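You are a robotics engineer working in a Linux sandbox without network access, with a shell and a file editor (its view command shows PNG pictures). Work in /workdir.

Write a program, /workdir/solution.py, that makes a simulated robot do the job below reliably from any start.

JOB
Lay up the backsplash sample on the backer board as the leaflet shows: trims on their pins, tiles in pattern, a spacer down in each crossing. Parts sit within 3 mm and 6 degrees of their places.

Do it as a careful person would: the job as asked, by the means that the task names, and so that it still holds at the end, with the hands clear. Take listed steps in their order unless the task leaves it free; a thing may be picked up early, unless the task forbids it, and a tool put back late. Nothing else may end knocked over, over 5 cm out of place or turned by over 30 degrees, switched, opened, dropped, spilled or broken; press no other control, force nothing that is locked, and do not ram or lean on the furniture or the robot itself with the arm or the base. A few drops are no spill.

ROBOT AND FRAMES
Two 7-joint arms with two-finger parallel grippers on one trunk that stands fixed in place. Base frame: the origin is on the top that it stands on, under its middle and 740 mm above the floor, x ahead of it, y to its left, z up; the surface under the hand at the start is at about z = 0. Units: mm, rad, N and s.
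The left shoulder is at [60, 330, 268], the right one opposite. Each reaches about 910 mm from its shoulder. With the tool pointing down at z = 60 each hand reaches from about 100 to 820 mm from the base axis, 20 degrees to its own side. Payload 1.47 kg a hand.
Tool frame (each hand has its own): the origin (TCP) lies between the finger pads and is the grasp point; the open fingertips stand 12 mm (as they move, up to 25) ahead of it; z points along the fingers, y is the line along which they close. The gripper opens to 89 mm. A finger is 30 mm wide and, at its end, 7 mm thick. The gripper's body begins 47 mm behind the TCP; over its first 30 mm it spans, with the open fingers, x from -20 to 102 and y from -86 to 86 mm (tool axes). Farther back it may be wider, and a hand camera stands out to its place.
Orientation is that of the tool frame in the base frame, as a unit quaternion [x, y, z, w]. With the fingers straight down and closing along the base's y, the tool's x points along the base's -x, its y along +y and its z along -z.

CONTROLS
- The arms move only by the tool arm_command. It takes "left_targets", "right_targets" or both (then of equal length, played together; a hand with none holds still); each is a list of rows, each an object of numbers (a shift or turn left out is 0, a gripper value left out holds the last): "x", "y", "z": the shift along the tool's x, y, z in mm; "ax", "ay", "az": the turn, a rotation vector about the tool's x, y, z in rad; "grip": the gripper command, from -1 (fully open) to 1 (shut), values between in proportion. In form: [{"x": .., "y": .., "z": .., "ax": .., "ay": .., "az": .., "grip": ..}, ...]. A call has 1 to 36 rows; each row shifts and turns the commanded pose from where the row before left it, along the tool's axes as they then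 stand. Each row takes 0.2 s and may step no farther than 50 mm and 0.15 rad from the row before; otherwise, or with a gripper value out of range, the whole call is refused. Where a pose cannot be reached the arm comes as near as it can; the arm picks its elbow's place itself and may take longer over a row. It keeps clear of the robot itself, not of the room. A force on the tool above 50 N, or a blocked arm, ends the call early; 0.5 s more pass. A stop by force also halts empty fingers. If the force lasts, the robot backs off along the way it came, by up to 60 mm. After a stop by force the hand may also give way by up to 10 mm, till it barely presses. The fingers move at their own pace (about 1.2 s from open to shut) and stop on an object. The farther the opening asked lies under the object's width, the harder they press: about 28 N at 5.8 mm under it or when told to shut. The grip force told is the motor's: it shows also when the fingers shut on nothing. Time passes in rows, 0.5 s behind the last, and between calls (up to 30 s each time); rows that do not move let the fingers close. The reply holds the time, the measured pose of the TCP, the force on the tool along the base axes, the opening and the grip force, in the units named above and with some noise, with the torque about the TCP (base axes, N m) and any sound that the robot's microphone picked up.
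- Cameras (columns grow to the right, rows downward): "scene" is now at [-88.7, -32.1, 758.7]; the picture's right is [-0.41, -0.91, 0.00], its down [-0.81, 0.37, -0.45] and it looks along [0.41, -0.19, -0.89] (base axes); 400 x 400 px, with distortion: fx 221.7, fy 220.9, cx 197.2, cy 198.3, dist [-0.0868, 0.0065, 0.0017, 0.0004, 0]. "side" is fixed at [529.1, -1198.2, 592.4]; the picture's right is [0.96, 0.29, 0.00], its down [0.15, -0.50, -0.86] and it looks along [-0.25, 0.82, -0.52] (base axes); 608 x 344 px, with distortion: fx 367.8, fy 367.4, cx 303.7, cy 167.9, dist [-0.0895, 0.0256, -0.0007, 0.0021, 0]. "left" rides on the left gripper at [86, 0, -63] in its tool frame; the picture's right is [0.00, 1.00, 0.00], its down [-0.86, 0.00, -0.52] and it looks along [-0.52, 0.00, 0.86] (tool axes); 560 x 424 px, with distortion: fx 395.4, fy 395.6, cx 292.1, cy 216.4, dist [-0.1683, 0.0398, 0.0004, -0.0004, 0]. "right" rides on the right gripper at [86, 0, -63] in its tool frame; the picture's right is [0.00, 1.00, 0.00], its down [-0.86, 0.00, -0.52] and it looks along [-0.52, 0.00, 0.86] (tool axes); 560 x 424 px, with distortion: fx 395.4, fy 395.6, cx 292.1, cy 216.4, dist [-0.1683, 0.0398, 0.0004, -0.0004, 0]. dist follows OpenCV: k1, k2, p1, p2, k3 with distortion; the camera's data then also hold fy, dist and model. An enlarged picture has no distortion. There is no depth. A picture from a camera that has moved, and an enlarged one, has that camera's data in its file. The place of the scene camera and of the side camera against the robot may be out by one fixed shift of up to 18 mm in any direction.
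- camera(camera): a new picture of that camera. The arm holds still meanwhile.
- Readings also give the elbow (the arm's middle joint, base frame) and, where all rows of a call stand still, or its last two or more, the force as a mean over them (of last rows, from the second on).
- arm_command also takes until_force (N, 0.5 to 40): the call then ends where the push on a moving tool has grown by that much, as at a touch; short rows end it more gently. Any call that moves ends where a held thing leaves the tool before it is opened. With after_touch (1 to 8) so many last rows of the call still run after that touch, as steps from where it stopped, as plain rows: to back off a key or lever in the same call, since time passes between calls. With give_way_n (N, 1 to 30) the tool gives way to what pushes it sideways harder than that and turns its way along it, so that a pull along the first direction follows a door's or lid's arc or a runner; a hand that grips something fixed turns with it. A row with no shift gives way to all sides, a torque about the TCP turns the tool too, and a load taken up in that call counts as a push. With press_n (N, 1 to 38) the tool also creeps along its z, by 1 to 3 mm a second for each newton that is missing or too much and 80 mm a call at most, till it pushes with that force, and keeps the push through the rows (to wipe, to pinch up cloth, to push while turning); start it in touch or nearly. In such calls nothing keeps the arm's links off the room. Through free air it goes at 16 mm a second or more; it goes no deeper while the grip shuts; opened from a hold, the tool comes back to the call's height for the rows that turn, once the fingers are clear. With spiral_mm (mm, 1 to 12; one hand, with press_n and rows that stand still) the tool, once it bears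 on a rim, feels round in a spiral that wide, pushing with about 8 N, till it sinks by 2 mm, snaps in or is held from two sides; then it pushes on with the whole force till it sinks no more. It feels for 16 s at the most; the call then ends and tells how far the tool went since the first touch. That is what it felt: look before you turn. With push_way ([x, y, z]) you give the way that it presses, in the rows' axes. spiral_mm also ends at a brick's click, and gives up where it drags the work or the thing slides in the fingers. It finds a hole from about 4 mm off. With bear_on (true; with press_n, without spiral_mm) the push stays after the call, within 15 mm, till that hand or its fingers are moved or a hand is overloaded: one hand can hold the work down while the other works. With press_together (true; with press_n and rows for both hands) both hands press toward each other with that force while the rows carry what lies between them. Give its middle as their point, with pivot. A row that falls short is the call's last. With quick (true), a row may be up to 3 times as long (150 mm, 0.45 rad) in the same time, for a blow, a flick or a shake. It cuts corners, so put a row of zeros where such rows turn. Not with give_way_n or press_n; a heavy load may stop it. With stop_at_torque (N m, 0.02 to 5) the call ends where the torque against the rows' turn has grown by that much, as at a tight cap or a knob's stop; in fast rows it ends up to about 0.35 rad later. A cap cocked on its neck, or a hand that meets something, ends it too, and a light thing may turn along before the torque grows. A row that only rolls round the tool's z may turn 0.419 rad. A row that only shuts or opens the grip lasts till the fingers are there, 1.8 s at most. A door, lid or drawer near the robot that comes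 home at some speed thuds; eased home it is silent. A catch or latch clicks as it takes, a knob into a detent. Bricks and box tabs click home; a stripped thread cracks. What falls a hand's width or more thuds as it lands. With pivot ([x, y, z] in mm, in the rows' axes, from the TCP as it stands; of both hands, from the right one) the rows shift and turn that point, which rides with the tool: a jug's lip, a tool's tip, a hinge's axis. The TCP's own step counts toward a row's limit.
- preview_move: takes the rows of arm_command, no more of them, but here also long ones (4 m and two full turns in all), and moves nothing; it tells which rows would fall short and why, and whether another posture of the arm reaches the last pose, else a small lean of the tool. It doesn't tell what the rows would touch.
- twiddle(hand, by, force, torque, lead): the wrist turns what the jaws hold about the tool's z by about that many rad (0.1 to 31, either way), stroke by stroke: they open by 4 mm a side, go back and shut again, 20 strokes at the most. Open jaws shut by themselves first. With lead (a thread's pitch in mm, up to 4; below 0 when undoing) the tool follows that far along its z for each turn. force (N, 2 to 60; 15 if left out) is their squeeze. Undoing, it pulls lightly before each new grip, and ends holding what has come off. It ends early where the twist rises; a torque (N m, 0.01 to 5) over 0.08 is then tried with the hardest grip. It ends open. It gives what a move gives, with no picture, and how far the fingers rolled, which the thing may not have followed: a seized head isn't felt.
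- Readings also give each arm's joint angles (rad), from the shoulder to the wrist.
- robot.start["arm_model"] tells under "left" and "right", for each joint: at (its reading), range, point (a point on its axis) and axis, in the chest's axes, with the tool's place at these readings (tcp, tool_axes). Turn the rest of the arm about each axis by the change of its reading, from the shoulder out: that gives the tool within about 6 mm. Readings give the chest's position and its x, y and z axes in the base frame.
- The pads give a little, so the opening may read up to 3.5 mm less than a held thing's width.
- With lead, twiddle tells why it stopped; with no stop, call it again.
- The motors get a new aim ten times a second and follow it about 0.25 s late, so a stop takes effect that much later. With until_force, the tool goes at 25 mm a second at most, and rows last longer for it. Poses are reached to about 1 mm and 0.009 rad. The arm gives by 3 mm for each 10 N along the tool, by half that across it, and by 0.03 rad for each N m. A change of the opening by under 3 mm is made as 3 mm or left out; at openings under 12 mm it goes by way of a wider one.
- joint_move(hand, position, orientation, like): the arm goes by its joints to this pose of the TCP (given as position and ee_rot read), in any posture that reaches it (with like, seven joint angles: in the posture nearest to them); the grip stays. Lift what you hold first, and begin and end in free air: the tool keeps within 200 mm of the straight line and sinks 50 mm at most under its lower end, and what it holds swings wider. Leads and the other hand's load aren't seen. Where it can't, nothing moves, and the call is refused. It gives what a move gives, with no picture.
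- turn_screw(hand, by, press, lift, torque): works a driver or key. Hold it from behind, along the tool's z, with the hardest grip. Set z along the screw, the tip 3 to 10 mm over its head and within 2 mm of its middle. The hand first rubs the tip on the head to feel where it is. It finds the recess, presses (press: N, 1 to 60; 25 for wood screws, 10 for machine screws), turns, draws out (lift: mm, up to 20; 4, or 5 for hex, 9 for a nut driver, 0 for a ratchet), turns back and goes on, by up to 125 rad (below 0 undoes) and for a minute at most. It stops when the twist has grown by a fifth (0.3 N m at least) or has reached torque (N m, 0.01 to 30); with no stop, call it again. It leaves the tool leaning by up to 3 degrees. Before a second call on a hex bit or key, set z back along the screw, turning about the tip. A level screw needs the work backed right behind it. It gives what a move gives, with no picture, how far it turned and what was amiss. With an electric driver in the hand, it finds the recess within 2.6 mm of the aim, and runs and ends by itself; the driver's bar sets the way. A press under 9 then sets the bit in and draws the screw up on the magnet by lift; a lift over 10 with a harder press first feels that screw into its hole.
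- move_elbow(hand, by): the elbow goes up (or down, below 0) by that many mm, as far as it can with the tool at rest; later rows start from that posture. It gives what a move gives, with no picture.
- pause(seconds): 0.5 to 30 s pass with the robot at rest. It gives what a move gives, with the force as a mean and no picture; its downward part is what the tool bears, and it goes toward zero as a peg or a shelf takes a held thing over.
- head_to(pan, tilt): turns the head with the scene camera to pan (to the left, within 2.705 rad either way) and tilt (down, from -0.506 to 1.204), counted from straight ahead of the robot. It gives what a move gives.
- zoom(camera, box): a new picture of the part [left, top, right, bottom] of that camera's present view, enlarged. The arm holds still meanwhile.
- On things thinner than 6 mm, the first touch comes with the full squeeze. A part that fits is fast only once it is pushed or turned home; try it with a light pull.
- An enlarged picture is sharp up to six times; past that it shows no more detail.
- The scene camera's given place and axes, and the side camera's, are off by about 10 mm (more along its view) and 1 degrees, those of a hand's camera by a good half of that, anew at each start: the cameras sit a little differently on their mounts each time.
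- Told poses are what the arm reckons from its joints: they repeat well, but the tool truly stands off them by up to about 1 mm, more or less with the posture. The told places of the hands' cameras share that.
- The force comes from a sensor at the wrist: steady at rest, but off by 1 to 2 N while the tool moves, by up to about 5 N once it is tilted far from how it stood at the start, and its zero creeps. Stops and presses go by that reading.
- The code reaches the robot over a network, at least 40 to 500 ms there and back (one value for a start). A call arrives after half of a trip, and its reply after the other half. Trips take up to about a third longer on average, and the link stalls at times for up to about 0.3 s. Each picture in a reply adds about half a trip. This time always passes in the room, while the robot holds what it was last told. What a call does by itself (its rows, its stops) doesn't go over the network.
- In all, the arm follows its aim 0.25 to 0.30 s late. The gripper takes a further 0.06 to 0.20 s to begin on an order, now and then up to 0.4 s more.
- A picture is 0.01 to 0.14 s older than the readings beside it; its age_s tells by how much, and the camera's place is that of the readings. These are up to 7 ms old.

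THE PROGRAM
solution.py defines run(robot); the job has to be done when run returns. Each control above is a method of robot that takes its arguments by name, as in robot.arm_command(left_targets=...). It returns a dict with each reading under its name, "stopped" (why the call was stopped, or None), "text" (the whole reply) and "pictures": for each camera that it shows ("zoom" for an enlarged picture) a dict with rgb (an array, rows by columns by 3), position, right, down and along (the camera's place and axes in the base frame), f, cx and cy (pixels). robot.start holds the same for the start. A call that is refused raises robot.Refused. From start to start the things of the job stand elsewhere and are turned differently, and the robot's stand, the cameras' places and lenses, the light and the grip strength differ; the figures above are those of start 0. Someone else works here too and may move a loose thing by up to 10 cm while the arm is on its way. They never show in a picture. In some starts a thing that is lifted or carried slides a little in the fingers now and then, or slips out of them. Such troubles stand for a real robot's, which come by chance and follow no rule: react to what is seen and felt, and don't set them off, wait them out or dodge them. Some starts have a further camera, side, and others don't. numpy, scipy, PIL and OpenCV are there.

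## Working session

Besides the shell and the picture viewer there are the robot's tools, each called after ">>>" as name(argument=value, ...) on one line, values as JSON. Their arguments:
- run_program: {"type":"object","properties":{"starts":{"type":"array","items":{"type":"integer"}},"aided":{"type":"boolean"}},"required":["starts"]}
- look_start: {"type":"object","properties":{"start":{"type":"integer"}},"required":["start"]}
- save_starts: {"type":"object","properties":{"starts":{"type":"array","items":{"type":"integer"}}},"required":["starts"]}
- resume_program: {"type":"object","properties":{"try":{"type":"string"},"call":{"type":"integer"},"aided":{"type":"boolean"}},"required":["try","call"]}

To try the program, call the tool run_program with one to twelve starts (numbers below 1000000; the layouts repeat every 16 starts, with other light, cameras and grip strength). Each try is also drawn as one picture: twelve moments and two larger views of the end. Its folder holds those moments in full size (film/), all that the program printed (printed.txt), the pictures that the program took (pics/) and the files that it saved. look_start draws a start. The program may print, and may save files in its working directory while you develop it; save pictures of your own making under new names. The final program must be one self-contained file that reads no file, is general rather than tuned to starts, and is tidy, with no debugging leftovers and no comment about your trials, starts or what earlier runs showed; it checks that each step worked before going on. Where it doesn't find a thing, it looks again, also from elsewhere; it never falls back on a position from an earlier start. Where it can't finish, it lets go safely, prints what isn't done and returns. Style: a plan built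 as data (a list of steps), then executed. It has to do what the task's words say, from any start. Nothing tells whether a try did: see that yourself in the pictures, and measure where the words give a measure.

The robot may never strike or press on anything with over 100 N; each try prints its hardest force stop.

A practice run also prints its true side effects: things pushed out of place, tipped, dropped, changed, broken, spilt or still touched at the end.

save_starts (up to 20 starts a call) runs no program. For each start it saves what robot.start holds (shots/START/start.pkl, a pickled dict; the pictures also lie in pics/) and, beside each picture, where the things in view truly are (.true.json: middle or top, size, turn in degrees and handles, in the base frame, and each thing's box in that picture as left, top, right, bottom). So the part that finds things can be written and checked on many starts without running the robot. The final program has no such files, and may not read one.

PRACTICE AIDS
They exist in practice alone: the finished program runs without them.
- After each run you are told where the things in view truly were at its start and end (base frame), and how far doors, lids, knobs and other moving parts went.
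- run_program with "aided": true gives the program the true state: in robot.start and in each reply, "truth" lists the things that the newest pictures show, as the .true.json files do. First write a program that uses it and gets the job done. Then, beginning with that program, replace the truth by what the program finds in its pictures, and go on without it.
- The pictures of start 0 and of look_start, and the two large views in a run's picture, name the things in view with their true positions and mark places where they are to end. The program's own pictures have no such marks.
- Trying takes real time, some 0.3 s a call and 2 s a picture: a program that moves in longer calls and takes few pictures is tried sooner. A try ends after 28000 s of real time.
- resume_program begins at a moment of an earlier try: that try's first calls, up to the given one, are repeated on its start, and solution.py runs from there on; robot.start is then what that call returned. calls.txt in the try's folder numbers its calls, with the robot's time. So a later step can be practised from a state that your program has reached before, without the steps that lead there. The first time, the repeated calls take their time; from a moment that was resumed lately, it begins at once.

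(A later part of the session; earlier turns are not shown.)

```bash
cd /workdir && cat src/p5*.py src/p7*.py
```

```text
# ------------------------------------------------------------------------------ motion planning

TALLEST = 290.0             # nothing on the bench stands higher
SAFE_HEIGHT = 350.0         # of the TCP
LOOK_HEIGHT = 100.0
CARRY_HEIGHT = 45.0         # of a carried part's underside
RELEASE = 4.0               # the fingers open by this much to let a part go
LOOK, GRASP, LIFT, CARRY, HOVER, SEAT = range(6)        # the stops of a route that moves a part


def carried_along(frames, balls):
    """Where balls that ride with a frame are for each of its poses."""
    centres = np.einsum("...ij,bj->...bi", frames[..., :3, :3], balls[:, :3]) + frames[..., None, :3, 3]
    return np.concatenate([centres, np.broadcast_to(balls[:, 3:], (*centres.shape[:-1], 1))], axis=-1)


def gap(moving, fixed):
    """The least gap between two sets of balls, for each pose of the moving set."""
    return (norm(moving[:, :, None, :3] - fixed[:, :3]) - moving[..., 3:] - fixed[:, 3]).min(axis=(1, 2))


@dataclass
class Route:
    """One of the ways to do a manoeuvre: tool poses to pass, and what the hand does on them."""
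    stops: list
    opening: float
    cost: float = 0.0
    arm: Arm = None             # None leaves the choice free
    part: Part = None           # the part that the fingers may touch
    hold: np.ndarray = None     # the tool in the part's frame, if the part is carried
    turn: float = 0.0           # which of the part's like turns it is set down in
    legs: list = field(default_factory=list)

    def balls(self, stop):
        """The hand and its load on the way to a stop."""
        if self.hold is None or stop <= LIFT:
            return hand_balls(self.opening)
        if stop == SEAT:
            return hand_balls(self.part.kind.width + RELEASE)
        half = self.part.kind.body.half
        spans = [np.linspace(-h + 7, h - 7, int(h / 8) + 1) for h in half[:2]]
        centres = apply(inverse(self.hold), lattice(*spans, (10,)))
        return np.vstack([hand_balls(self.part.kind.width), np.c_[centres, np.full(len(centres), 10)]])


class Mover:
    """Moves one arm at a time clear of the bench's things, with the other one parked."""

    def __init__(self, robot):
        self.arms = [Arm(robot, side) for side in ("left", "right")]
        self.active = None
        self.tall = list(HEAD_POST)
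        self.worktop = None         # the area known to hold nothing but the board and the parts

    def low_things(self, but=None):
        return []

    def add_to_worktop(self, points):
        known = [] if self.worktop is None else self.worktop.points[self.worktop.vertices]
        self.worktop = ConvexHull([*known, *points[:, :2]])

    def off_worktop(self, points):
        """How far the points lie outside the worktop; below zero inside it."""
        if self.worktop is None:
            return np.full(points.shape[:-1], np.inf)
        return (points[..., :2] @ self.worktop.equations[:, :2].T + self.worktop.equations[:, 2]).max(axis=-1)

    def other(self, arm):
        return self.arms[1 - self.arms.index(arm)]

    def hand_slack(self, hand, spare):
        """The room that the hand's balls have left at each pose: to tall things, and to low ones."""
        centres, radii = hand[..., :3], hand[..., 3]
        tall = [(solid.distance(centres) - radii).min(axis=1) - 6 for solid in self.tall]
        tall += [gap(hand, arm.column) for arm in self.arms]
        low = [centres[..., 2] - np.clip(2.2 * (self.off_worktop(centres) - 60), 0.5, TALLEST)]
        if (centres[..., 2] - radii).min() < 50:
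            low += [solid.distance(centres) for solid in self.low_things(spare)]
        return np.min(tall, axis=0), (np.min(low, axis=0) - radii).min(axis=1)

    def slack(self, arm, postures, balls, spare=None):
        """The room that the whole arm has left in each posture, with the other arm at its rest."""
        hand, links = carried_along(arm.tool_at(postures), balls), arm.link_balls(postures)
        tall, low = self.hand_slack(hand, spare)
        room = [solid.distance(links[..., :3]) - 10 for solid in self.tall]
        room.append(links[..., 2] - np.clip(110 + self.off_worktop(links), 45, 110))
        other = self.other(arm)
        resting = np.vstack([other.link_balls(other.rest),
                             carried_along(other.tool_at(other.rest), hand_balls(WIDEST))])
        return np.min([tall, (np.min(room, axis=0) - links[..., 3]).min(axis=1),
                       gap(links, resting) - 20, gap(hand, resting) - 20], axis=0), low

    def swings_clear(self, arm, start, end, margin):
        """Whether a move by the joints is free, with the margin away from its ends."""
        postures = np.linspace(start, end, int(np.abs(end - start).max() / 0.05) + 2)
        tall, low = self.slack(arm, postures, hand_balls(arm.opening))
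        places = arm.tool_at(postures)[:, :3, 3]
        from_ends = np.minimum(norm(places - places[0]), norm(places - places[-1]))
        needed = margin * np.minimum(from_ends / 100, 1) + min(tall[0], low[0], 0) - 0.1
        sunk = min(places[0, 2], places[-1, 2]) - places[:, 2].min()
        return (np.minimum(tall, low) >= needed).all() and sunk < 45

    @staticmethod
    def postures_above(arm, posture):
        tool = arm.tool_at(posture)
        radius, bearing = arm.polar(tool)
        radii = np.unique([radius, *np.clip([radius - 100, radius + 130], 300, 530)])
        ways = [arm.solve(arm.polar_pose(r, bearing, z, heading(tool)), posture, still=(4,))
                for z in (SAFE_HEIGHT + 20, 300, 210, 130) if z > tool[2, 3] for r in radii]
        ways += [arm.posture(arm.polar_pose(r, bearing, SAFE_HEIGHT + 25, yaw), UPRIGHT_WRIST)
                 for r, yaw in ((np.clip(radius, 300, 530), heading(tool)), (330, bearing))]
        return [way for way in ways if arm.allows(way)]

    def chain(self, arm, end):
        """The shortest list of postures by which the arm can swing to the end, or None."""
        for margin in (25, 6):
            chains, unreached = [[arm.angles]], None
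            for chain in chains:
                if self.swings_clear(arm, chain[-1], end, margin):
                    return [*chain, end]
                if unreached is None:
                    unreached = self.postures_above(arm, arm.angles) + self.postures_above(arm, end)
                free = [self.swings_clear(arm, chain[-1], way, margin) for way in unreached]
                chains += [[*chain, way] for way in itertools.compress(unreached, free)]
                unreached = [way for way, reached in zip(unreached, free) if not reached]
        return None

    def travel(self, arm, angles, goal):
        """Take the empty hand to the goal by the joints.  Tells whether that worked."""
        chain = self.chain(arm, angles)
        if chain is None:
            return False
        postures = []
        for start, end in zip(chain, chain[1:]):
            postures += list(np.linspace(start, end, int(abs(end[0] - start[0]) / 1.3) + 2)[1:])
        return all(arm.swing(posture, arm.tool_at(posture)) for posture in postures[:-1]) and arm.swing(angles, goal)

    def withdraw(self, arm, height=LOOK_HEIGHT):
        if arm.aim[2, 3] < height - 5:
            arm.follow([at_height(arm.aim, height)])

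    def park(self, arm):
        self.withdraw(arm)
        for bearing in np.sign(arm.base[1]) * np.radians((95, 75, 115)):
            goal = arm.polar_pose(400, bearing, SAFE_HEIGHT + 50, bearing)
            if self.travel(arm, arm.posture(goal, UPRIGHT_WRIST), goal):
                arm.rest = arm.angles
                return True
        return False

    def trace(self, arm, angles, route, from_here):
        """Go through a route in thought.  Gives its legs as lists of poses, or None."""
        legs = []
        for stop, (start, end) in enumerate(zip([arm.aim, *route.stops], route.stops)):
            if stop == 0 and not from_here:
                paths = [[end]]
            else:
                paths = arm.paths(start, end, angles)
            for path in paths:
                postures = arm.track(path, angles)
                if postures is not None and np.min(self.slack(arm, postures, route.balls(stop), route.part)) >= 0:
                    break
            else:
                return None
            legs.append(path)
            angles = postures[-1]
        return legs

    def candidates(self, routes):
        """Routes with an arm and a wrist (None: as it stands), the most comfortable first."""
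        ranked = []
        for route in routes:
            wrists = [stop @ pose(z=-WRIST_LENGTH) for stop in route.stops]
            farthest = 728 + 100 * max(tilt(stop) for stop in route.stops)
            for arm in [route.arm] if route.arm else self.arms:
                radii, bearings = np.transpose([arm.polar(wrist) for wrist in wrists])
                if radii.min() < 110 or radii.max() > farthest or np.abs(bearings).max() > 2.9:
                    continue
                cost = route.cost + 2 * (arm is not self.active) + max(radii.max() - 640, 0) / 50
                cramped = max(260 - radii.min(), 0) / 25
                first = route.stops[0]
                if (arm is self.active and apart(first, arm.aim) < 130 and abs((first - arm.aim)[2, 3]) < 130
                        and abs(wrap(heading(first) - heading(arm.aim))) < 0.8):
                    ranked.append((cost - 1.5 + min(cramped, 1), route, arm, None))
                if radii.min() > 195:
                    twisted = np.abs(wrap(bearings - [heading(stop) for stop in route.stops])).max()
                    ranked.append((cost + cramped + max(twisted - 2.4, 0), route, arm, UPRIGHT_WRIST))
                if radii.max() < 570 and first[2, 3] < 260:
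                    ranked += [(cost + 4, route, arm, wrist) for wrist in FLIPPED_WRISTS]
        return [entry[1:] for entry in sorted(ranked, key=lambda entry: entry[0])]

    def ways(self, routes):
        """The routes that can be done, each with its arm and first posture, best first."""
        fitting = {}
        for route, arm, wrist in self.candidates(routes):
            if id(route) not in fitting:
                fitting[id(route)] = all(
                    np.min(self.hand_slack(carried_along(stop[None], route.balls(k)), route.part)) >= 0
                    for k, stop in enumerate(route.stops))
            if not fitting[id(route)]:
                continue
            angles = arm.angles if wrist is None else arm.posture(route.stops[0], wrist)
            legs = angles is not None and self.trace(arm, angles, route, wrist is None)
            if legs:
                yield replace(route, arm=arm, legs=legs), None if wrist is None else angles

    def possible(self, routes):
        return next(self.ways(routes), None) is not None

    def enter(self, routes):
        """Bring a hand to the first stop of the best route.  Gives that route, or None."""
        for route, angles in itertools.islice(self.ways(routes), 8):
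            arm = route.arm
            if self.active not in (None, arm) and not self.park(self.active):
                raise Setback("an arm cannot be parked")
            self.active = arm
            if angles is None:
                arrived = arm.follow(route.legs[0], opening=route.opening)
            else:
                self.withdraw(arm, min(LOOK_HEIGHT, route.stops[0][2, 3]))
                if abs(arm.opening - route.opening) > 4:
                    arm.set_opening(route.opening)
                arrived = self.travel(arm, angles, route.stops[0])
            if arrived and abs(arm.opening - route.opening) > 4:
                arm.set_opening(route.opening)
            if arrived and (len(route.legs) == 1 or arm.reaches(route.legs[1:])):
                return route
        return None


# ------------------------------------------------------------------------------- handling parts

HOVER_HEIGHT = 15.0         # a held part is lined up this far over its place
SLID = spread(5, 0.4, 2, 0.5, 0.005, 0.5)               # how a part may have shifted between the pads
SPACER_SLID = spread(3, 0.4, 0.02, 0.005, 0.005, 4)
TIPPED = spread(0, 0, 2, 0.5, 5, 0)
DRAG_LEANS = (-0.35, 0.35, 0.6)


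class Handler(Bench):
    """Picks parts up, carries them, sets them down and slides them."""

    def __init__(self, robot):
        super().__init__(robot)
        self.held = None            # the route on which a part is in the fingers
        self.snags = []             # grasps on the way to which a finger met something unseen
        self.variety = 0.0          # grows with each setback, so that other routes get their turn
        self.chance = np.random.default_rng(0)

    def carry_routes(self, part, place=None, plain=False):
        """Ways to pick a part up and, if a place is given, to set it down there."""
        kind, flat, routes = part.kind, level(part.at), []
        grips = [(kind.shifts[0], kind.leans[0], 12)] if plain else itertools.product(kind.shifts, kind.leans, (12, 6))
        turns = [0] if place is None else np.arange(0, 2 * PI, kind.symmetry)
        tip_height = kind.tip_height + 2.5 * (tilt(part.at) > 0.02)
        for (shift, lean, room), side, turn in itertools.product(grips, range(kind.sides), turns):
            hold = (pose(yaw=2 * PI * side / kind.sides) @ pose(shift, 0, tip_height + 11 * abs(lean))
                    @ FINGERS_DOWN @ pitched(lean) @ pose(z=-fingertip(kind.width)))
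            if any(alike(part.at @ hold, snag, 12, 25) for snag in self.snags):
                continue
            stops = [at_height(flat @ hold, LOOK_HEIGHT + flat[2, 3]), part.at @ hold,
                     at_height(flat, CARRY_HEIGHT) @ hold]
            cost = abs(shift) / 10 + 40 * abs(lean) + (12 - room) / 3 + self.variety * self.chance.random()
            if place is not None:
                above = at_height(place @ pose(yaw=turn), CARRY_HEIGHT)
                end = place @ pose(yaw=turn) @ (RIGHTED if kind is FALLEN else pose())
                stops += [above @ hold, raised(end, HOVER_HEIGHT) @ hold, end @ hold]
                cost += apart(flat, end) / 300 + abs(wrap(heading(above) - heading(flat))) / 3
                if not kind.is_spacer and (end @ hold)[:2, 0] @ (end - self.board)[:2, 3] > 50:
                    cost += 2.5         # from outside, the camera would see the trim in front of the tile's end
            routes.append(Route(stops, kind.width + room, cost, part=part, hold=hold, turn=turn))
        return routes

    def approach(self, parts, routes_for):
        """Bring a hand over one of the parts and look at it closely.  Gives the route on, or None."""
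        route = self.enter([route for part in parts for route in routes_for(part)])
        if route is None:
            return None
        for _ in range(4):
            arm, part, viewpoint = route.arm, route.part, route.arm.aim
            self.note(arm.picture(), part)
            route = self.enter(routes_for(part))
            if route is None:
                raise Setback(f"a {part.kind.name} lies otherwise than it seemed")
            if route.arm is arm and alike(arm.aim, viewpoint, 35, 50):
                return route
        raise Setback("no steady way to a part was found")

    def pick_up(self, route):
        arm, part, drop = route.arm, route.part, 28
        arm.go(raised(route.stops[GRASP], drop))
        self.note(arm.picture(), part)
        grasp = part.at @ route.hold
        if not alike(grasp, route.stops[GRASP], 5, 20 if part.kind.is_spacer else 5):
            raise Setback(f"the {part.kind.name} has moved")
        if not alike(raised(grasp, drop), arm.aim, 1, 1):
            arm.go(raised(grasp, drop))
        if arm.feel_down(drop, 5) > 2.5:
            self.snags += [grasp, grasp @ pose(yaw=PI)]
            raise Setback("a finger met something on its way down")
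        arm.set_opening(part.kind.width - 7)
        if abs(arm.opening - part.kind.width + 0.5) > 3:
            arm.set_opening(route.opening)
            raise Setback(f"the fingers did not close on the {part.kind.name}")
        route.hold = inverse(part.at) @ at_height(grasp, arm.tool[2, 3])
        self.loose.remove(part)
        self.held = route

    def still_holds(self):
        return self.held is not None and self.held.arm.opening > self.held.part.kind.width - 4.5

    def check_hold(self):
        if not self.still_holds():
            raise Setback(f"the {self.held.part.kind.name} slipped out")

    def carry(self):
        route = self.held
        route.arm.go(*route.legs[LIFT], route.stops[LIFT], *route.legs[CARRY], route.stops[CARRY], *route.legs[HOVER])
        self.check_hold()

    def in_hand(self, picture):
        """Where the held part is.  It counts as tipped between the pads only where that clearly shows."""
        route, kind = self.held, self.held.part.kind
        alike_behind = [solid.grown(2).as_backdrop() for solid in self.spacer_solids() if kind is SPACER]

        def worth(fit):
            return fit.support * (fit.pinning > 6) - apart(fit.at, picture.tool @ inverse(route.hold)) / 300

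        def best_fit(slides, pitches, spreads):
            guesses = [picture.tool @ pose(slide, 0, 15) @ pitched(pitch) @ pose(z=-15) @ inverse(route.hold)
                       for slide in slides for pitch in pitches]
            return max((picture.fit(kind.model, guess, spreads, 4, alike_behind, guess @ pose(yaw=heading(route.hold)))
                        for guess in guesses), key=worth)

        slid = SPACER_SLID if kind is SPACER else SLID
        fit = best_fit((0, -6, 6), (0,), slid)
        if worth(fit) < 0.75:
            tipped = best_fit(range(-32, 33, 8), (0, -0.12, 0.12, -0.25, 0.25), np.maximum(slid, TIPPED))
            fit = tipped if worth(tipped) > worth(fit) + 0.2 else fit
        if worth(fit) < 0.5:
            raise Setback(f"the {kind.name} is not seen between the fingers")
        route.hold = inverse(fit.at) @ picture.tool
        return fit.at

    def let_go(self, part):
        """Open the fingers and lift them off what they held, which is now that loose part."""
        arm = self.held.arm
        arm.set_opening(part.kind.width + RELEASE)
        self.held = None
        self.loose.append(part)
        arm.go(raised(arm.aim, 24))

    def put_down(self, part, tool):
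        """Lower the held part onto whatever is under it, which is expected with the tool at that pose."""
        arm = self.held.arm
        arm.feel_down((arm.aim - tool)[2, 3] + 4, 3, slowly=9)
        self.let_go(part)

    def put_back(self):
        """Return the held part along its way to where it lay."""
        route, arm = self.held, self.held.arm
        way = [route.stops[LIFT], *route.legs[CARRY]]
        reached = np.argmin([apart(arm.aim, each) + 50 * norm(untwist(inverse(arm.aim) @ each)[3:]) for each in way])
        arm.follow([at_height(arm.aim, way[0][2, 3]), *way[reached::-1]])
        at = self.resting(route.part.kind, arm.tool @ inverse(route.hold), self.low_things())
        self.put_down(Part(route.part.kind, at), at @ route.hold)

    # Parts that cannot be taken straight to their place.

    def free_spots(self, part, near):
        """Poses on the bare table where the part has room, the nearest first."""
        cells, solids = self.cells[self.off_worktop(self.cells) < -35], self.low_things(part) + self.screens()
        around = part.kind.footprint(22, 1)
        for cell in cells[np.argsort(norm(cells - near))]:
            if self.is_table[norm(self.cells - cell) < part.kind.body.half[0] + 10].all():
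                for turn in np.arange(0, part.kind.symmetry, PI / 4):
                    spot = pose(*cell, heading(self.board) + turn)
                    if all(solid.distance(apply(spot, around)).min() > 0 for solid in solids):
                        yield spot

    def move_aside(self, parts, onward=None):
        """Take one of the parts to a free spot, from which it can go on to a place if one is given."""
        for part in parts:
            if not self.possible(self.carry_routes(part)):
                continue
            near = (part.at + (part.at if onward is None else onward))[:3, 3] / 2
            for spot in itertools.islice(self.free_spots(part, near), 120):
                if onward is not None and not self.possible(self.carry_routes(Part(part.kind, spot), onward, True)):
                    continue
                route = self.approach([part], lambda each, spot=spot: self.carry_routes(each, spot))
                if route is not None:
                    self.pick_up(route)
                    self.carry()
                    self.put_down(Part(SPACER if part.kind is FALLEN else part.kind, spot), route.stops[SEAT])
                    return True
        return False

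    def drag_routes(self, part, shift, along=0.0):
        """Ways to slide a part by pressing on it with shut fingers, leaning them to reach far or near."""
        routes, top = [], apply(part.at, (along, 0, part.kind.height + 3))
        for arm in self.arms:
            yaws = heading(part.at) + np.arange(4) * PI / 2
            for lean, yaw in (*((0, yaw) for yaw in yaws), *((lean, arm.polar(part.at)[1]) for lean in DRAG_LEANS)):
                touch = pose(*top, yaw) @ FINGERS_DOWN @ pitched(lean) @ pose(10 * np.sign(lean), 0, -fingertip(0))
                stops = [raised(touch, 60 if norm(shift) > 14 else 30), touch, pose(*shift) @ touch]
                routes.append(Route(stops, 0, 8 * abs(lean) + self.variety * self.chance.random(), arm, part))
        return routes

    @staticmethod
    def drag(route):
        """Slide the route's part from its second stop to its third."""
        arm, (above, start, end) = route.arm, route.stops
        shift = end @ inverse(start)
        arm.go(raised(start, 4))
        arm.feel_down(12, 3)
        arm.follow([shift @ arm.aim], step=5, press_n=4, push_way=(-arm.aim[2, :3]).tolist())
        route.part.at = shift @ route.part.at
        arm.aim = arm.tool
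        arm.follow([at_height(arm.aim, above[2, 3])])
        arm.aim = arm.tool

    def slid(self, part, shift):
        """The part as it would lie after sliding that far, or None if it would run into something."""
        solids, at, count = self.low_things(part), part.at, int(norm(shift) / 8) + 1
        rim = part.kind.footprint(-1 if norm(shift) < 40 else 4)

        def overlap(frame):
            points = apply(frame, rim)
            screened = any(solid.distance(points).min() == 0 for solid in self.screens())
            return np.inf if screened else (self.ground(points, solids) - points[:, 2]).clip(2).sum() - 2 * len(rim)

        for _ in range(count):
            moved = pose(*shift / count) @ at
            if overlap(moved) > overlap(at) + 1:
                return None
            at = self.resting(part.kind, moved, solids)
        return Part(part.kind, at)

    def drag_clear(self, parts):
        """Slide one of the parts to where it lies flat and the fingers can take it."""
        for length, part in itertools.product((16, 30, 45, 70, 100, 150), parts):
            for bearing in heading(part.at) + PI / 2 + np.arange(16) * PI / 8:
                shift = length * np.array([np.cos(bearing), np.sin(bearing)])
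                short_of_it = self.slid(part, shift) and self.slid(part, 0.75 * shift)
                if (not short_of_it or tilt(short_of_it.at) > 0.02 or not self.possible(
                        [replace(route, part=part) for route in self.carry_routes(short_of_it, plain=True)])):
                    continue
                route = self.approach([part], lambda each, shift=shift: self.drag_routes(each, shift))
                if route is not None:
                    self.drag(route)
                    part.at = self.resting(part.kind, part.at, self.low_things(part))
                    self.note(route.arm.picture(), part)
                    return True
        return False

    def fetch(self, kind, place):
        """Pick up a part of the kind and bring it over the place, clearing the board of strays first."""
        for _ in range(8):
            strays = [part for part in self.loose if self.on_board(part)]
            parts = (strays or [part for part in self.loose if part.kind is kind]
                     or [part for part in self.loose if part.kind.hue == kind.hue])
            in_the_way = len(strays) > 1 or any(part.kind is not kind for part in parts)
            route = None if in_the_way else self.approach(parts, lambda part: self.carry_routes(part, place))
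            if route is not None:
                self.pick_up(route)
                self.carry()
                return
            if not (self.move_aside(parts, None if in_the_way else place) or self.drag_clear(parts)):
                break
        self.loose = [part for part in self.loose if part not in parts]      # they have to be looked for afresh
        raise Setback(f"no {kind.name} can be brought to its place")
```

```bash
cd /workdir && cat src/p6*.py
```

```text
# ---------------------------------------------------------------------------- knowing the bench

SURVEY_HEIGHT = 315.0
LYING_FLAT = spread(8, 8, 0.5, 0.2, 0.2, 8)
PROPPED_UP = spread(8, 8, 3, 5, 4, 8)


class Bench(Mover):
    """Finds the board, the leaflet and the loose parts, and keeps track of them."""

    def __init__(self, robot):
        super().__init__(robot)
        self.board = None
        self.leaflet = None
        self.loose = []
        self.laid = {}              # step: its part's pose in the board's frame
        self.viewpoints = []
        self.cells = None           # points all over the bench round the board
        self.is_table = None        # at which of them the table's wood has been seen

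    def low_things(self, but=None):
        solids = [part.solid for part in self.loose if part is not but]
        return solids + self.board_solids(self.board) if self.board is not None else solids

    def board_solids(self, board):
        laid = [step.kind.body.at(board @ at) for step, at in self.laid.items()]
        return [SLAB.at(board), BATTEN.at(board), *laid]

    def spacer_solids(self):
        laid = [SPACER.body.at(self.board @ at) for step, at in self.laid.items() if step.kind is SPACER]
        return laid + [part.solid for part in self.loose if part.kind.is_spacer]

    def on_board(self, part):
        return SLAB.at(self.board).distance(apply(at_height(level(part.at), 1), part.kind.footprint(-3))).min() == 0

    @staticmethod
    def ground(points, solids):
        """The height of the highest of the solids under each point."""
        middle = points.mean(axis=0)
        reach = norm(points - middle).max() + 40
        return np.max([np.zeros(len(points)),
                       *(solid.top(points) for solid in solids if solid.distance(middle) < reach)], axis=0)

    def resting(self, kind, at, solids):
        """The pose in which a part comes to rest at this place, on the table and the solids."""
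        spots = kind.footprint(-2)
        heights = self.ground(apply(level(at), spots), solids)
        if np.ptp(heights) < 1:
            return at_height(level(at), heights.max())
        rise_x, rise_y, z = linprog((0, 0, 1), -(spots + (0, 0, 1)), -heights, bounds=(None, None)).x
        return at_height(level(at), z) @ twist([0, 0, 0, *np.arctan([rise_y, -rise_x]), 0])

    def screens(self):
        """The tall things that stand in the way of a view."""
        solids = [*HEAD_POST, *(arm.column_shape for arm in self.arms)]
        return solids if self.leaflet is None else [*solids, LEAFLET_SHAPE.at(self.leaflet)]

    # Choosing views.

    def look_at(self, points, height, weights=None, arm=None, yaw=None):
        """Take a picture, from a place not used before, that shows as many of the points as can be."""
        weights = np.ones(len(points)) if weights is None else weights
        points, weights = points[weights > 0], weights[weights > 0]
        yaws = np.arange(12) * PI / 6 if yaw is None else yaw + np.array([-0.6, -0.3, 0, 0.3, 0.6])
        lows, highs = points.min(axis=0) - 250, points.max(axis=0) + 250
        places = lattice(*(np.arange(lows[k], highs[k], height / 6 + 10) for k in (0, 1)), yaws)
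        radii = [norm(places[:, :2] - each.base) for each in ([arm] if arm else self.arms)]
        places = places[np.any([(radius > 230) & (radius < 740 - height / 3.3) for radius in radii], axis=0)]
        places = places[places[:, 0] > -80]
        for used_by, used in self.viewpoints:
            if arm in (None, used_by) and abs(used[2, 3] - height) < 40:
                places = places[(norm(places[:, :2] - used[:2, 3]) > 70)
                                | (np.abs(wrap(places[:, 2] - heading(used))) > 0.7)]
        ahead = np.stack([np.cos(places[:, 2]), np.sin(places[:, 2])], axis=1)
        aside, eyes, drop = ahead[:, ::-1] * (-1, 1), places[:, :2] + 86 * ahead, height + 64
        back = ((eyes * ahead).sum(axis=1)[:, None] - ahead @ points[:, :2].T) / drop
        side = np.abs((eyes * aside).sum(axis=1)[:, None] - aside @ points[:, :2].T) / drop
        worth = np.clip(np.minimum(np.minimum(back * 10, (1 - back) * 6), (0.58 + 0.3 * back - side) * 6), 0, 1)
        routes = []
        for k in np.argsort(worth @ weights)[::-1][:250]:
            hidden = np.any([solid.hides((*eyes[k], drop), points) for solid in self.screens()], axis=0)
            tool = pose(*places[k, :2], height, places[k, 2]) @ FINGERS_DOWN
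            routes.append(Route([tool], WIDEST, -(worth[k] * ~hidden) @ weights, arm))
        best = min((route.cost for route in routes), default=0)
        route = self.enter([replace(route, cost=-12 * route.cost / best) for route in routes if route.cost < 0])
        if route is None:
            return None
        self.viewpoints.append((route.arm, route.stops[0]))
        return route.arm.picture()

    def sweep(self, points, height, weights=None, most=16):
        """Pictures from one place after another till all the points have been seen."""
        weights = np.ones(len(points)) if weights is None else weights.copy()
        for _ in range(most):
            picture = self.look_at(points, height, weights) if weights.max() > 0.05 else None
            if picture is None:
                return
            yield picture
            shown = [picture.shows(points + shift, self.screens()) & (norm(points - picture.eye) < 1.5 * picture.eye[2])
                     for shift in lattice((-25, 25), (-25, 25), (0,))]
            weights *= np.where(np.all(shown, axis=0), 0, np.where(np.any(shown, axis=0), 0.3, 0.93))

    # The board.

    def spot_board(self, picture):
        """The board's rough pose in a picture and how sure that is."""
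        view = TopView(picture, BOARD_TOP, 5, self.screens())
        grey = has_hue(view.tones, ((-0.14, 0.11), (-0.14, 0.13))) & view.valid
        seeds = cv2.blur((grey | ~view.valid).astype(np.float32), (31, 31)) > (0.0 if self.laid else 0.8)
        seeds &= cv2.blur(grey.astype(np.float32), (61, 61)) > 0.1
        found = view.scan(BOARD_PROBES, NOT_WOOD, seeds, np.arange(0, 2 * PI, 0.05), 0.45)
        return found[0] if found else (None, 0)

    def board_points(self, board):
        return apply(board, lattice(np.linspace(-215, 215, 11), np.linspace(-145, 145, 7), (BOARD_TOP,)))

    def find_board(self):
        front = lattice(np.arange(100, 701, 50), np.arange(-600, 601, 50), (0,))
        weights = np.exp(-(norm(front - (330, 0, 0)) / 500) ** 2)
        for picture in itertools.chain(self.sweep(front, SAFE_HEIGHT, weights), self.sweep(front, SAFE_HEIGHT)):
            board, sureness = self.spot_board(picture)
            for _ in range(2):
                if board is not None and sureness < 0.8:
                    picture = self.look_at(self.board_points(board), SAFE_HEIGHT)
                    board, sureness = self.spot_board(picture) if picture else (None, 0)
            if sureness > 0.72:
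                self.board = board
                return
        raise Setback("the board was not found")

    def fit_board(self, picture, guess, spreads, reach, covers=()):
        """Fit the board together with the parts that are laid on it."""
        bodies, sketch = self.board_solids(np.eye(4)), BOARD_SKETCH
        for body in bodies[2:]:
            sketch = sketch[body.distance(sketch[:, 0]) > 4.5]
        sketch = np.concatenate([sketch] + [placed_sketch(at, laid.kind.model.sketch)
                                            for laid, at in self.laid.items() if laid.kind is not SPACER])
        solids = [*self.screens(), *(solid.grown(3) for solid in (*covers, *(p.solid for p in self.loose)))]
        return picture.fit(Model(sketch, bodies), guess, spreads, reach, solids, pivot=picture.tool)

    def calibrate(self, arm, views):
        """Work out from pictures of the board how the hand's camera sits, and where the board is."""
        def errors(change):
            board = self.board @ pose(change[6], change[7], 0, change[8])
            return np.concatenate([picture.errors(match, board, picture.told @ twist(own) @ twist(change[:6]))
                                   for (picture, match), own in zip(views, change[9:].reshape(-1, 6))])

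        spreads = np.concatenate([spread(6, 6, 8, 0.6, 0.6, 0.6), (15, 15, 0.05),
                                  *[spread(0.5, 0.5, 0.5, 0.08, 0.08, 0.08)] * len(views)])
        change = settle(errors, spreads, 20)
        arm.mount, arm.board = twist(change[:6]), self.board @ pose(change[6], change[7], 0, change[8])

    def learn_camera(self, arm, views, height, yaws):
        """Add views of the board to an arm's calibration.  Gives their pictures."""
        pictures = []
        for yaw in yaws:
            picture = self.look_at(self.board_points(self.board), height, arm=arm, yaw=yaw)
            if picture is None:
                continue
            pictures.append(picture)
            guess = self.board if arm.board is None else arm.board
            loose = spread(8, 8, 6, 0.8, 0.8, 1.5) / (1 if len(views) < 2 else 2)
            fit = self.fit_board(picture, guess, loose, 16 if len(views) < 2 else 8)
            if fit.hits < 40 or fit.support < 0.35:
                continue
            face = apply(fit.at, lattice(np.linspace(-170, 170, 25), np.linspace(-80, 100, 13), (BOARD_TOP,)))
            face = face[picture.shows(face, self.screens())]
            if not views and len(face):
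                arm.grey = arm.grey + np.median(picture.tones(face), axis=0)
            views.append((picture, fit.match))
            self.calibrate(arm, views)
        return pictures

    def register(self, picture, covers=()):
        """The board's pose as this very picture shows it."""
        fit = self.fit_board(picture, picture.arm.board, spread(1.2, 1.2, 0.8, 0.25, 0.25, 0.4), 3.5, covers)
        if fit.support < 0.4 and fit.match.in_view > 25:
            raise Setback("the board is not where it was")
        return fit.at

    def refind_board(self):
        """Follow the board to where it has been moved."""
        before = self.board
        self.find_board()
        for height, reach in ((SAFE_HEIGHT, 16), (160, 6)):
            self.add_to_worktop(self.board_points(self.board))
            picture = self.look_at(self.board_points(self.board), height)
            fit = picture and self.fit_board(picture, self.board, spread(8, 8, 1, 0.2, 0.2, 3), reach)
            if not fit or fit.support < 0.4:
                self.board = before
                raise Setback("the board was not found again")
            self.board = at_height(level(fit.at), 0)
        for arm in self.arms:
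            arm.board = self.board @ inverse(before) @ arm.board

    # The leaflet.

    def find_leaflet(self, pictures):
        """Find the card's lower edge behind the board; from then on the hands may go low."""
        behind = apply(self.board, lattice(np.arange(-340, 341, 40), (170, 210, 250), (0,)))
        yaws = heading(self.board) + np.arange(-0.4, 0.41, 0.02)
        more = (self.look_at(behind, SAFE_HEIGHT, arm=pictures[0].arm) for _ in range(8))
        fits = []
        for picture in filter(None, itertools.chain(pictures, more)):
            view = TopView(picture, 3, 4, self.screens())
            local = apply(inverse(self.board), view.points)
            seeds = (np.abs(local[..., 0]) < 260) & (np.abs(local[..., 1] - 250) < 110)
            for guess, _ in view.scan(LEAFLET_PROBES, NOT_WOOD, seeds, yaws, 0.5)[:1]:
                fit = picture.fit(CARD_MODEL, guess, spread(10, 5, 0.3, 0.1, 0.1, 2), 14, self.screens())
                corners = picture.shows(apply(fit.at, lattice((-225, 225), (0,), (0,))), self.screens())
                fits.append((fit.merit * (1 + corners.sum()), fit.at))
                behind = apply(fit.at, lattice(np.linspace(-260, 260, 9), (-30, 30), (0,)))
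            if fits and fits[-1][0] > 125:
                break
        if not fits:
            raise Setback("the leaflet was not found")
        self.leaflet = max(fits, key=lambda entry: entry[0])[1]
        self.tall += [CARD.at(self.leaflet), CARD_FOOT.at(self.leaflet)]
        self.add_to_worktop(self.board_points(self.board))

    # The loose parts.

    def surroundings(self, kind, guess):
        """The board and the parts other than the one of this kind at the guess; the latter also by themselves."""
        others = [part for part in self.loose if not part.may_be(kind, guess)]
        others += [Part(step.kind, self.board @ at) for step, at in self.laid.items()]
        return [SLAB.at(self.board), BATTEN.at(self.board), *(part.solid for part in others)], others

    def sound_fit(self, picture, kind, guess, starts, spreads, known):
        """The best fit from the starts that is well seen, rests on something and has the kind's colour."""
        solids, others = self.surroundings(kind, guess)
        screens = self.screens() + solids
        twins = [part.solid.grown(1.5).as_backdrop() for part in others if part.kind.hue == kind.hue]
        sight = apply(guess, (0, 0, kind.height)) - picture.eye
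        starts = [pose(*sight[:2] * (start - guess)[2, 3] / sight[2]) @ start for start in starts]
        for fit in sorted((picture.fit(kind.model, start, spreads, 7, screens + twins) for start in starts),
                          key=lambda each: -each.merit):
            if fit.hits < 18 or fit.pinning < 3 or fit.support < (0.55 if fit.at[2, 3] < 1.5 or known else 0.65):
                continue
            underside = apply(fit.at, kind.footprint(-3))
            sunk = (self.ground(underside, self.board_solids(self.board)) - underside[:, 2]).max()
            afloat = (underside[:, 2] - self.ground(underside, solids)).min()
            if (sunk < (11 if kind is SPACER else 4) and afloat < 4
                    and (known and kind is not WHITE or self.has_colour(picture, kind, fit.at, screens))):
                return fit
        return None

    def propped_poses(self, kind, guess, solids):
        """Poses in which a part near a guessed place may lean on what is round it."""
        if tilt(guess) > 0.02:
            yield guess
        if np.ptp(self.ground(apply(level(guess), kind.footprint(15)), solids)) > 1:
            rest = self.resting(kind, guess, solids)
            yield rest
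            for roll, pitch in ((0.25, 0), (0.5, 0), (0, 0.15), (0.25, 0.15), (0.25, -0.15)):
                middle = at_height(level(guess), max(np.sin([abs(pitch), roll]) @ kind.body.half[:2], rest[2, 3]))
                yield from (middle @ twist([0, 0, 0, side * roll, side * pitch, 0]) for side in (-1, 1))

    def measure(self, picture, kind, guess, known):
        """Fit a loose part near a guess.  It counts as propped or fallen only where that clearly shows."""
        def fit_from(as_kind, changes):
            starts = [at_height(level(guess), floor) @ change for floor in floors for change in changes]
            return self.sound_fit(picture, as_kind, guess, starts, LYING_FLAT, known)

        solids = self.surroundings(kind, guess)[0]
        heights = self.ground(apply(level(guess), kind.footprint(-2)), solids).round()
        floors = {heights.min(), np.median(heights)} if kind.is_spacer else {heights.min()}
        kind = SPACER if kind.is_spacer else kind
        fit = fit_from(kind, [pose(yaw=k * PI / 10) for k in range(5 if kind is SPACER else 1)])
        if kind is not SPACER and (fit is None or fit.pinning < 8):         # its ends may lie out of reach
            fit = fit_from(kind, [pose(x) for x in range(-36, 37, 12)])
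        if fit is None or fit.support < 0.88:
            if kind is SPACER:
                odd = fit_from(FALLEN, [pose(yaw=k * PI / 6) for k in range(12)])
            else:
                odd = self.sound_fit(picture, kind, guess, self.propped_poses(kind, guess, solids), PROPPED_UP, known)
            if odd and (fit is None or odd.support > fit.support + 0.12):
                if kind is not SPACER:
                    return Part(kind, odd.at, norm(odd.at[:3, 3] - picture.eye))
                kind, fit = FALLEN, odd
        if fit is None:
            return None
        floor = min(floors, key=lambda z: abs(z - fit.at[2, 3]))
        return Part(kind, at_height(level(fit.at), floor), norm(fit.at[:3, 3] - picture.eye))

    @staticmethod
    def has_colour(picture, kind, at, solids):
        face = apply(at, kind.footprint(-4, kind.height - 14 * kind.is_spacer))
        shown = picture.shows(face, solids)
        if shown.mean() < 0.4:
            return False
        tones = picture.tones(face[shown])
        if kind is WHITE:       # the board has its hue, but is darker
            return has_hue(tones, kind.hue).mean() > 0.6 and (at[2, 3] < 1.5 or tones.mean() > 0.2)
        return has_hue(tones, kind.hue).mean() > 0.25

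    def guesses(self, picture):
        """Kinds and rough poses of what looks like parts: on the table, and of lacking kinds on the board."""
        for z, kinds in ((0, KINDS), (15, self.lacking() if self.laid else ())):
            view = kinds and TopView(picture, z + 10, 2.0, self.screens())
            for kind in kinds:
                for guess in view.guesses(kind):
                    place = guess[:3, 3]
                    from_board = SLAB.at(self.board).distance(place)
                    wanted = from_board < 40 if z else from_board > 0 and norm(self.cells - place).min() < 30
                    if wanted and norm(place - picture.eye) < 1.7 * picture.eye[2]:
                        yield kind, at_height(guess, z + 10 - kind.height if kind is not SPACER else z)

    def is_laid(self, kind, at):
        return any(step.kind.width == kind.width and apart(at, self.board @ laid) < (18 if step.kind is kind else 8)
                   for step, laid in self.laid.items())

    def note(self, picture, wanted=None):
        """Bring the list of loose parts up to date with a picture, which has to show the wanted part."""
        shown = picture.shows(self.cells, self.screens() + self.board_solids(self.board))
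        self.is_table |= shown & has_hue(picture.tones(self.cells), WOOD_HUE)
        found = []
        for kind, guess in itertools.chain([(wanted.kind, wanted.at)] if wanted else [], self.guesses(picture)):
            if self.is_laid(kind, guess) or any(apart(guess, part.at) < 10 for part in found):
                continue
            fresh = self.measure(picture, kind, guess, wanted is not None and guess is wanted.at)
            if fresh and not (self.is_laid(kind, fresh.at)
                              or any(apart(fresh.at, part.at) < 14 or part.may_be(kind, fresh.at) for part in found)):
                found.append(fresh)
        kind = wanted and wanted.kind
        for part in list(self.loose):
            fresh = [each for each in found if part.may_be(each.kind, each.at)]
            if fresh:
                self.merge(part, fresh[0], part is wanted)
                found.remove(fresh[0])
            elif part is wanted or self.in_plain_view(picture, part):
                self.loose.remove(part)
        for part in found:
            if not self.on_board(part) or part.kind.hue in [each.hue for each in self.lacking()]:
                self.loose.append(part)
                self.add_to_worktop(apply(part.at, part.kind.footprint(0)))
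        if wanted and (wanted not in self.loose or wanted.kind is not kind):
            raise Setback(f"the {kind.name} is not where it was")

    @staticmethod
    def merge(part, fresh, wanted):
        if fresh.kind is GREEN or fresh.seen_from < 220:        # a glint can make green look white from afar
            part.kind = fresh.kind
        if wanted or fresh.seen_from < 1.15 * part.seen_from or apart(fresh.at, part.at) > 5:
            part.at, part.seen_from = turned_like(fresh.at, part.at, part.kind.symmetry), fresh.seen_from

    def in_plain_view(self, picture, part):
        points = apply(part.at, part.kind.footprint(3, part.kind.height))
        near = norm(part.at[:3, 3] - picture.eye) < max(1.1 * part.seen_from, 230)
        return near and picture.shows(points, self.screens() + self.low_things(part)).mean() > 0.9

    def open_steps(self):
        return [step for step in PLAN if step not in self.laid]

    def lacking(self):
        needed = [step.kind for step in self.open_steps()]
        have = [SPACER if part.kind is FALLEN else part.kind for part in self.loose]
        return [kind for kind in KINDS if have.count(kind) < needed.count(kind)]

    def search(self, kinds, near=None):
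        """Look over the bench, first round a place if one is given, till no part of these kinds is lacking."""
        free = np.min([solid.distance(self.cells) for solid in (*self.screens(), SLAB.at(self.board))], axis=0) > 0
        weights = free * np.exp(-(norm(self.cells - self.board[:3, 3]) / 550) ** 2)
        sweeps = [self.sweep(self.cells, height, weights) for height in (SURVEY_HEIGHT, 0.7 * SURVEY_HEIGHT)]
        if near is not None:
            self.viewpoints = []
            around = lattice(np.arange(-120, 121, 30), np.arange(-120, 121, 30), (0,))
            sweeps.insert(0, self.sweep(around[norm(around) < 125] + (*near[:2], 0), 200, most=3))
        pictures = itertools.chain(*sweeps)
        while set(self.lacking()) & set(kinds):
            picture = next(pictures, None)
            if picture is None:
                return
            self.note(picture)

    def survey(self):
        for arm in self.arms:
            arm.follow([at_height(arm.aim, SAFE_HEIGHT)])
        for arm in sorted(self.arms, key=lambda each: -abs(each.polar(each.tool)[1])):
            self.park(arm)
        self.find_board()
        self.cells = apply(self.board, lattice(np.arange(-600, 601, 40), np.arange(-440, 441, 40), (0,)))
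        self.is_table = np.zeros(len(self.cells), bool)
        pictures = []
        for arm in sorted(self.arms, key=lambda each: each.polar(self.board)[0]):
            views, outward = [], arm.polar(self.board)[1]
            pictures += self.learn_camera(arm, views, SAFE_HEIGHT, outward + np.array([-1.6, 1.6]))
            if self.leaflet is None:
                self.board = self.board if arm.board is None else arm.board
                self.find_leaflet(list(pictures))
            pictures += self.learn_camera(arm, views, 160, outward + np.array([2.4, 0.8, -0.8, -2.4]))
            if arm.board is None:
                raise Setback(f"the {arm.side} camera could not be calibrated")
        for picture in pictures:
            self.note(picture)
        self.search(KINDS)
```

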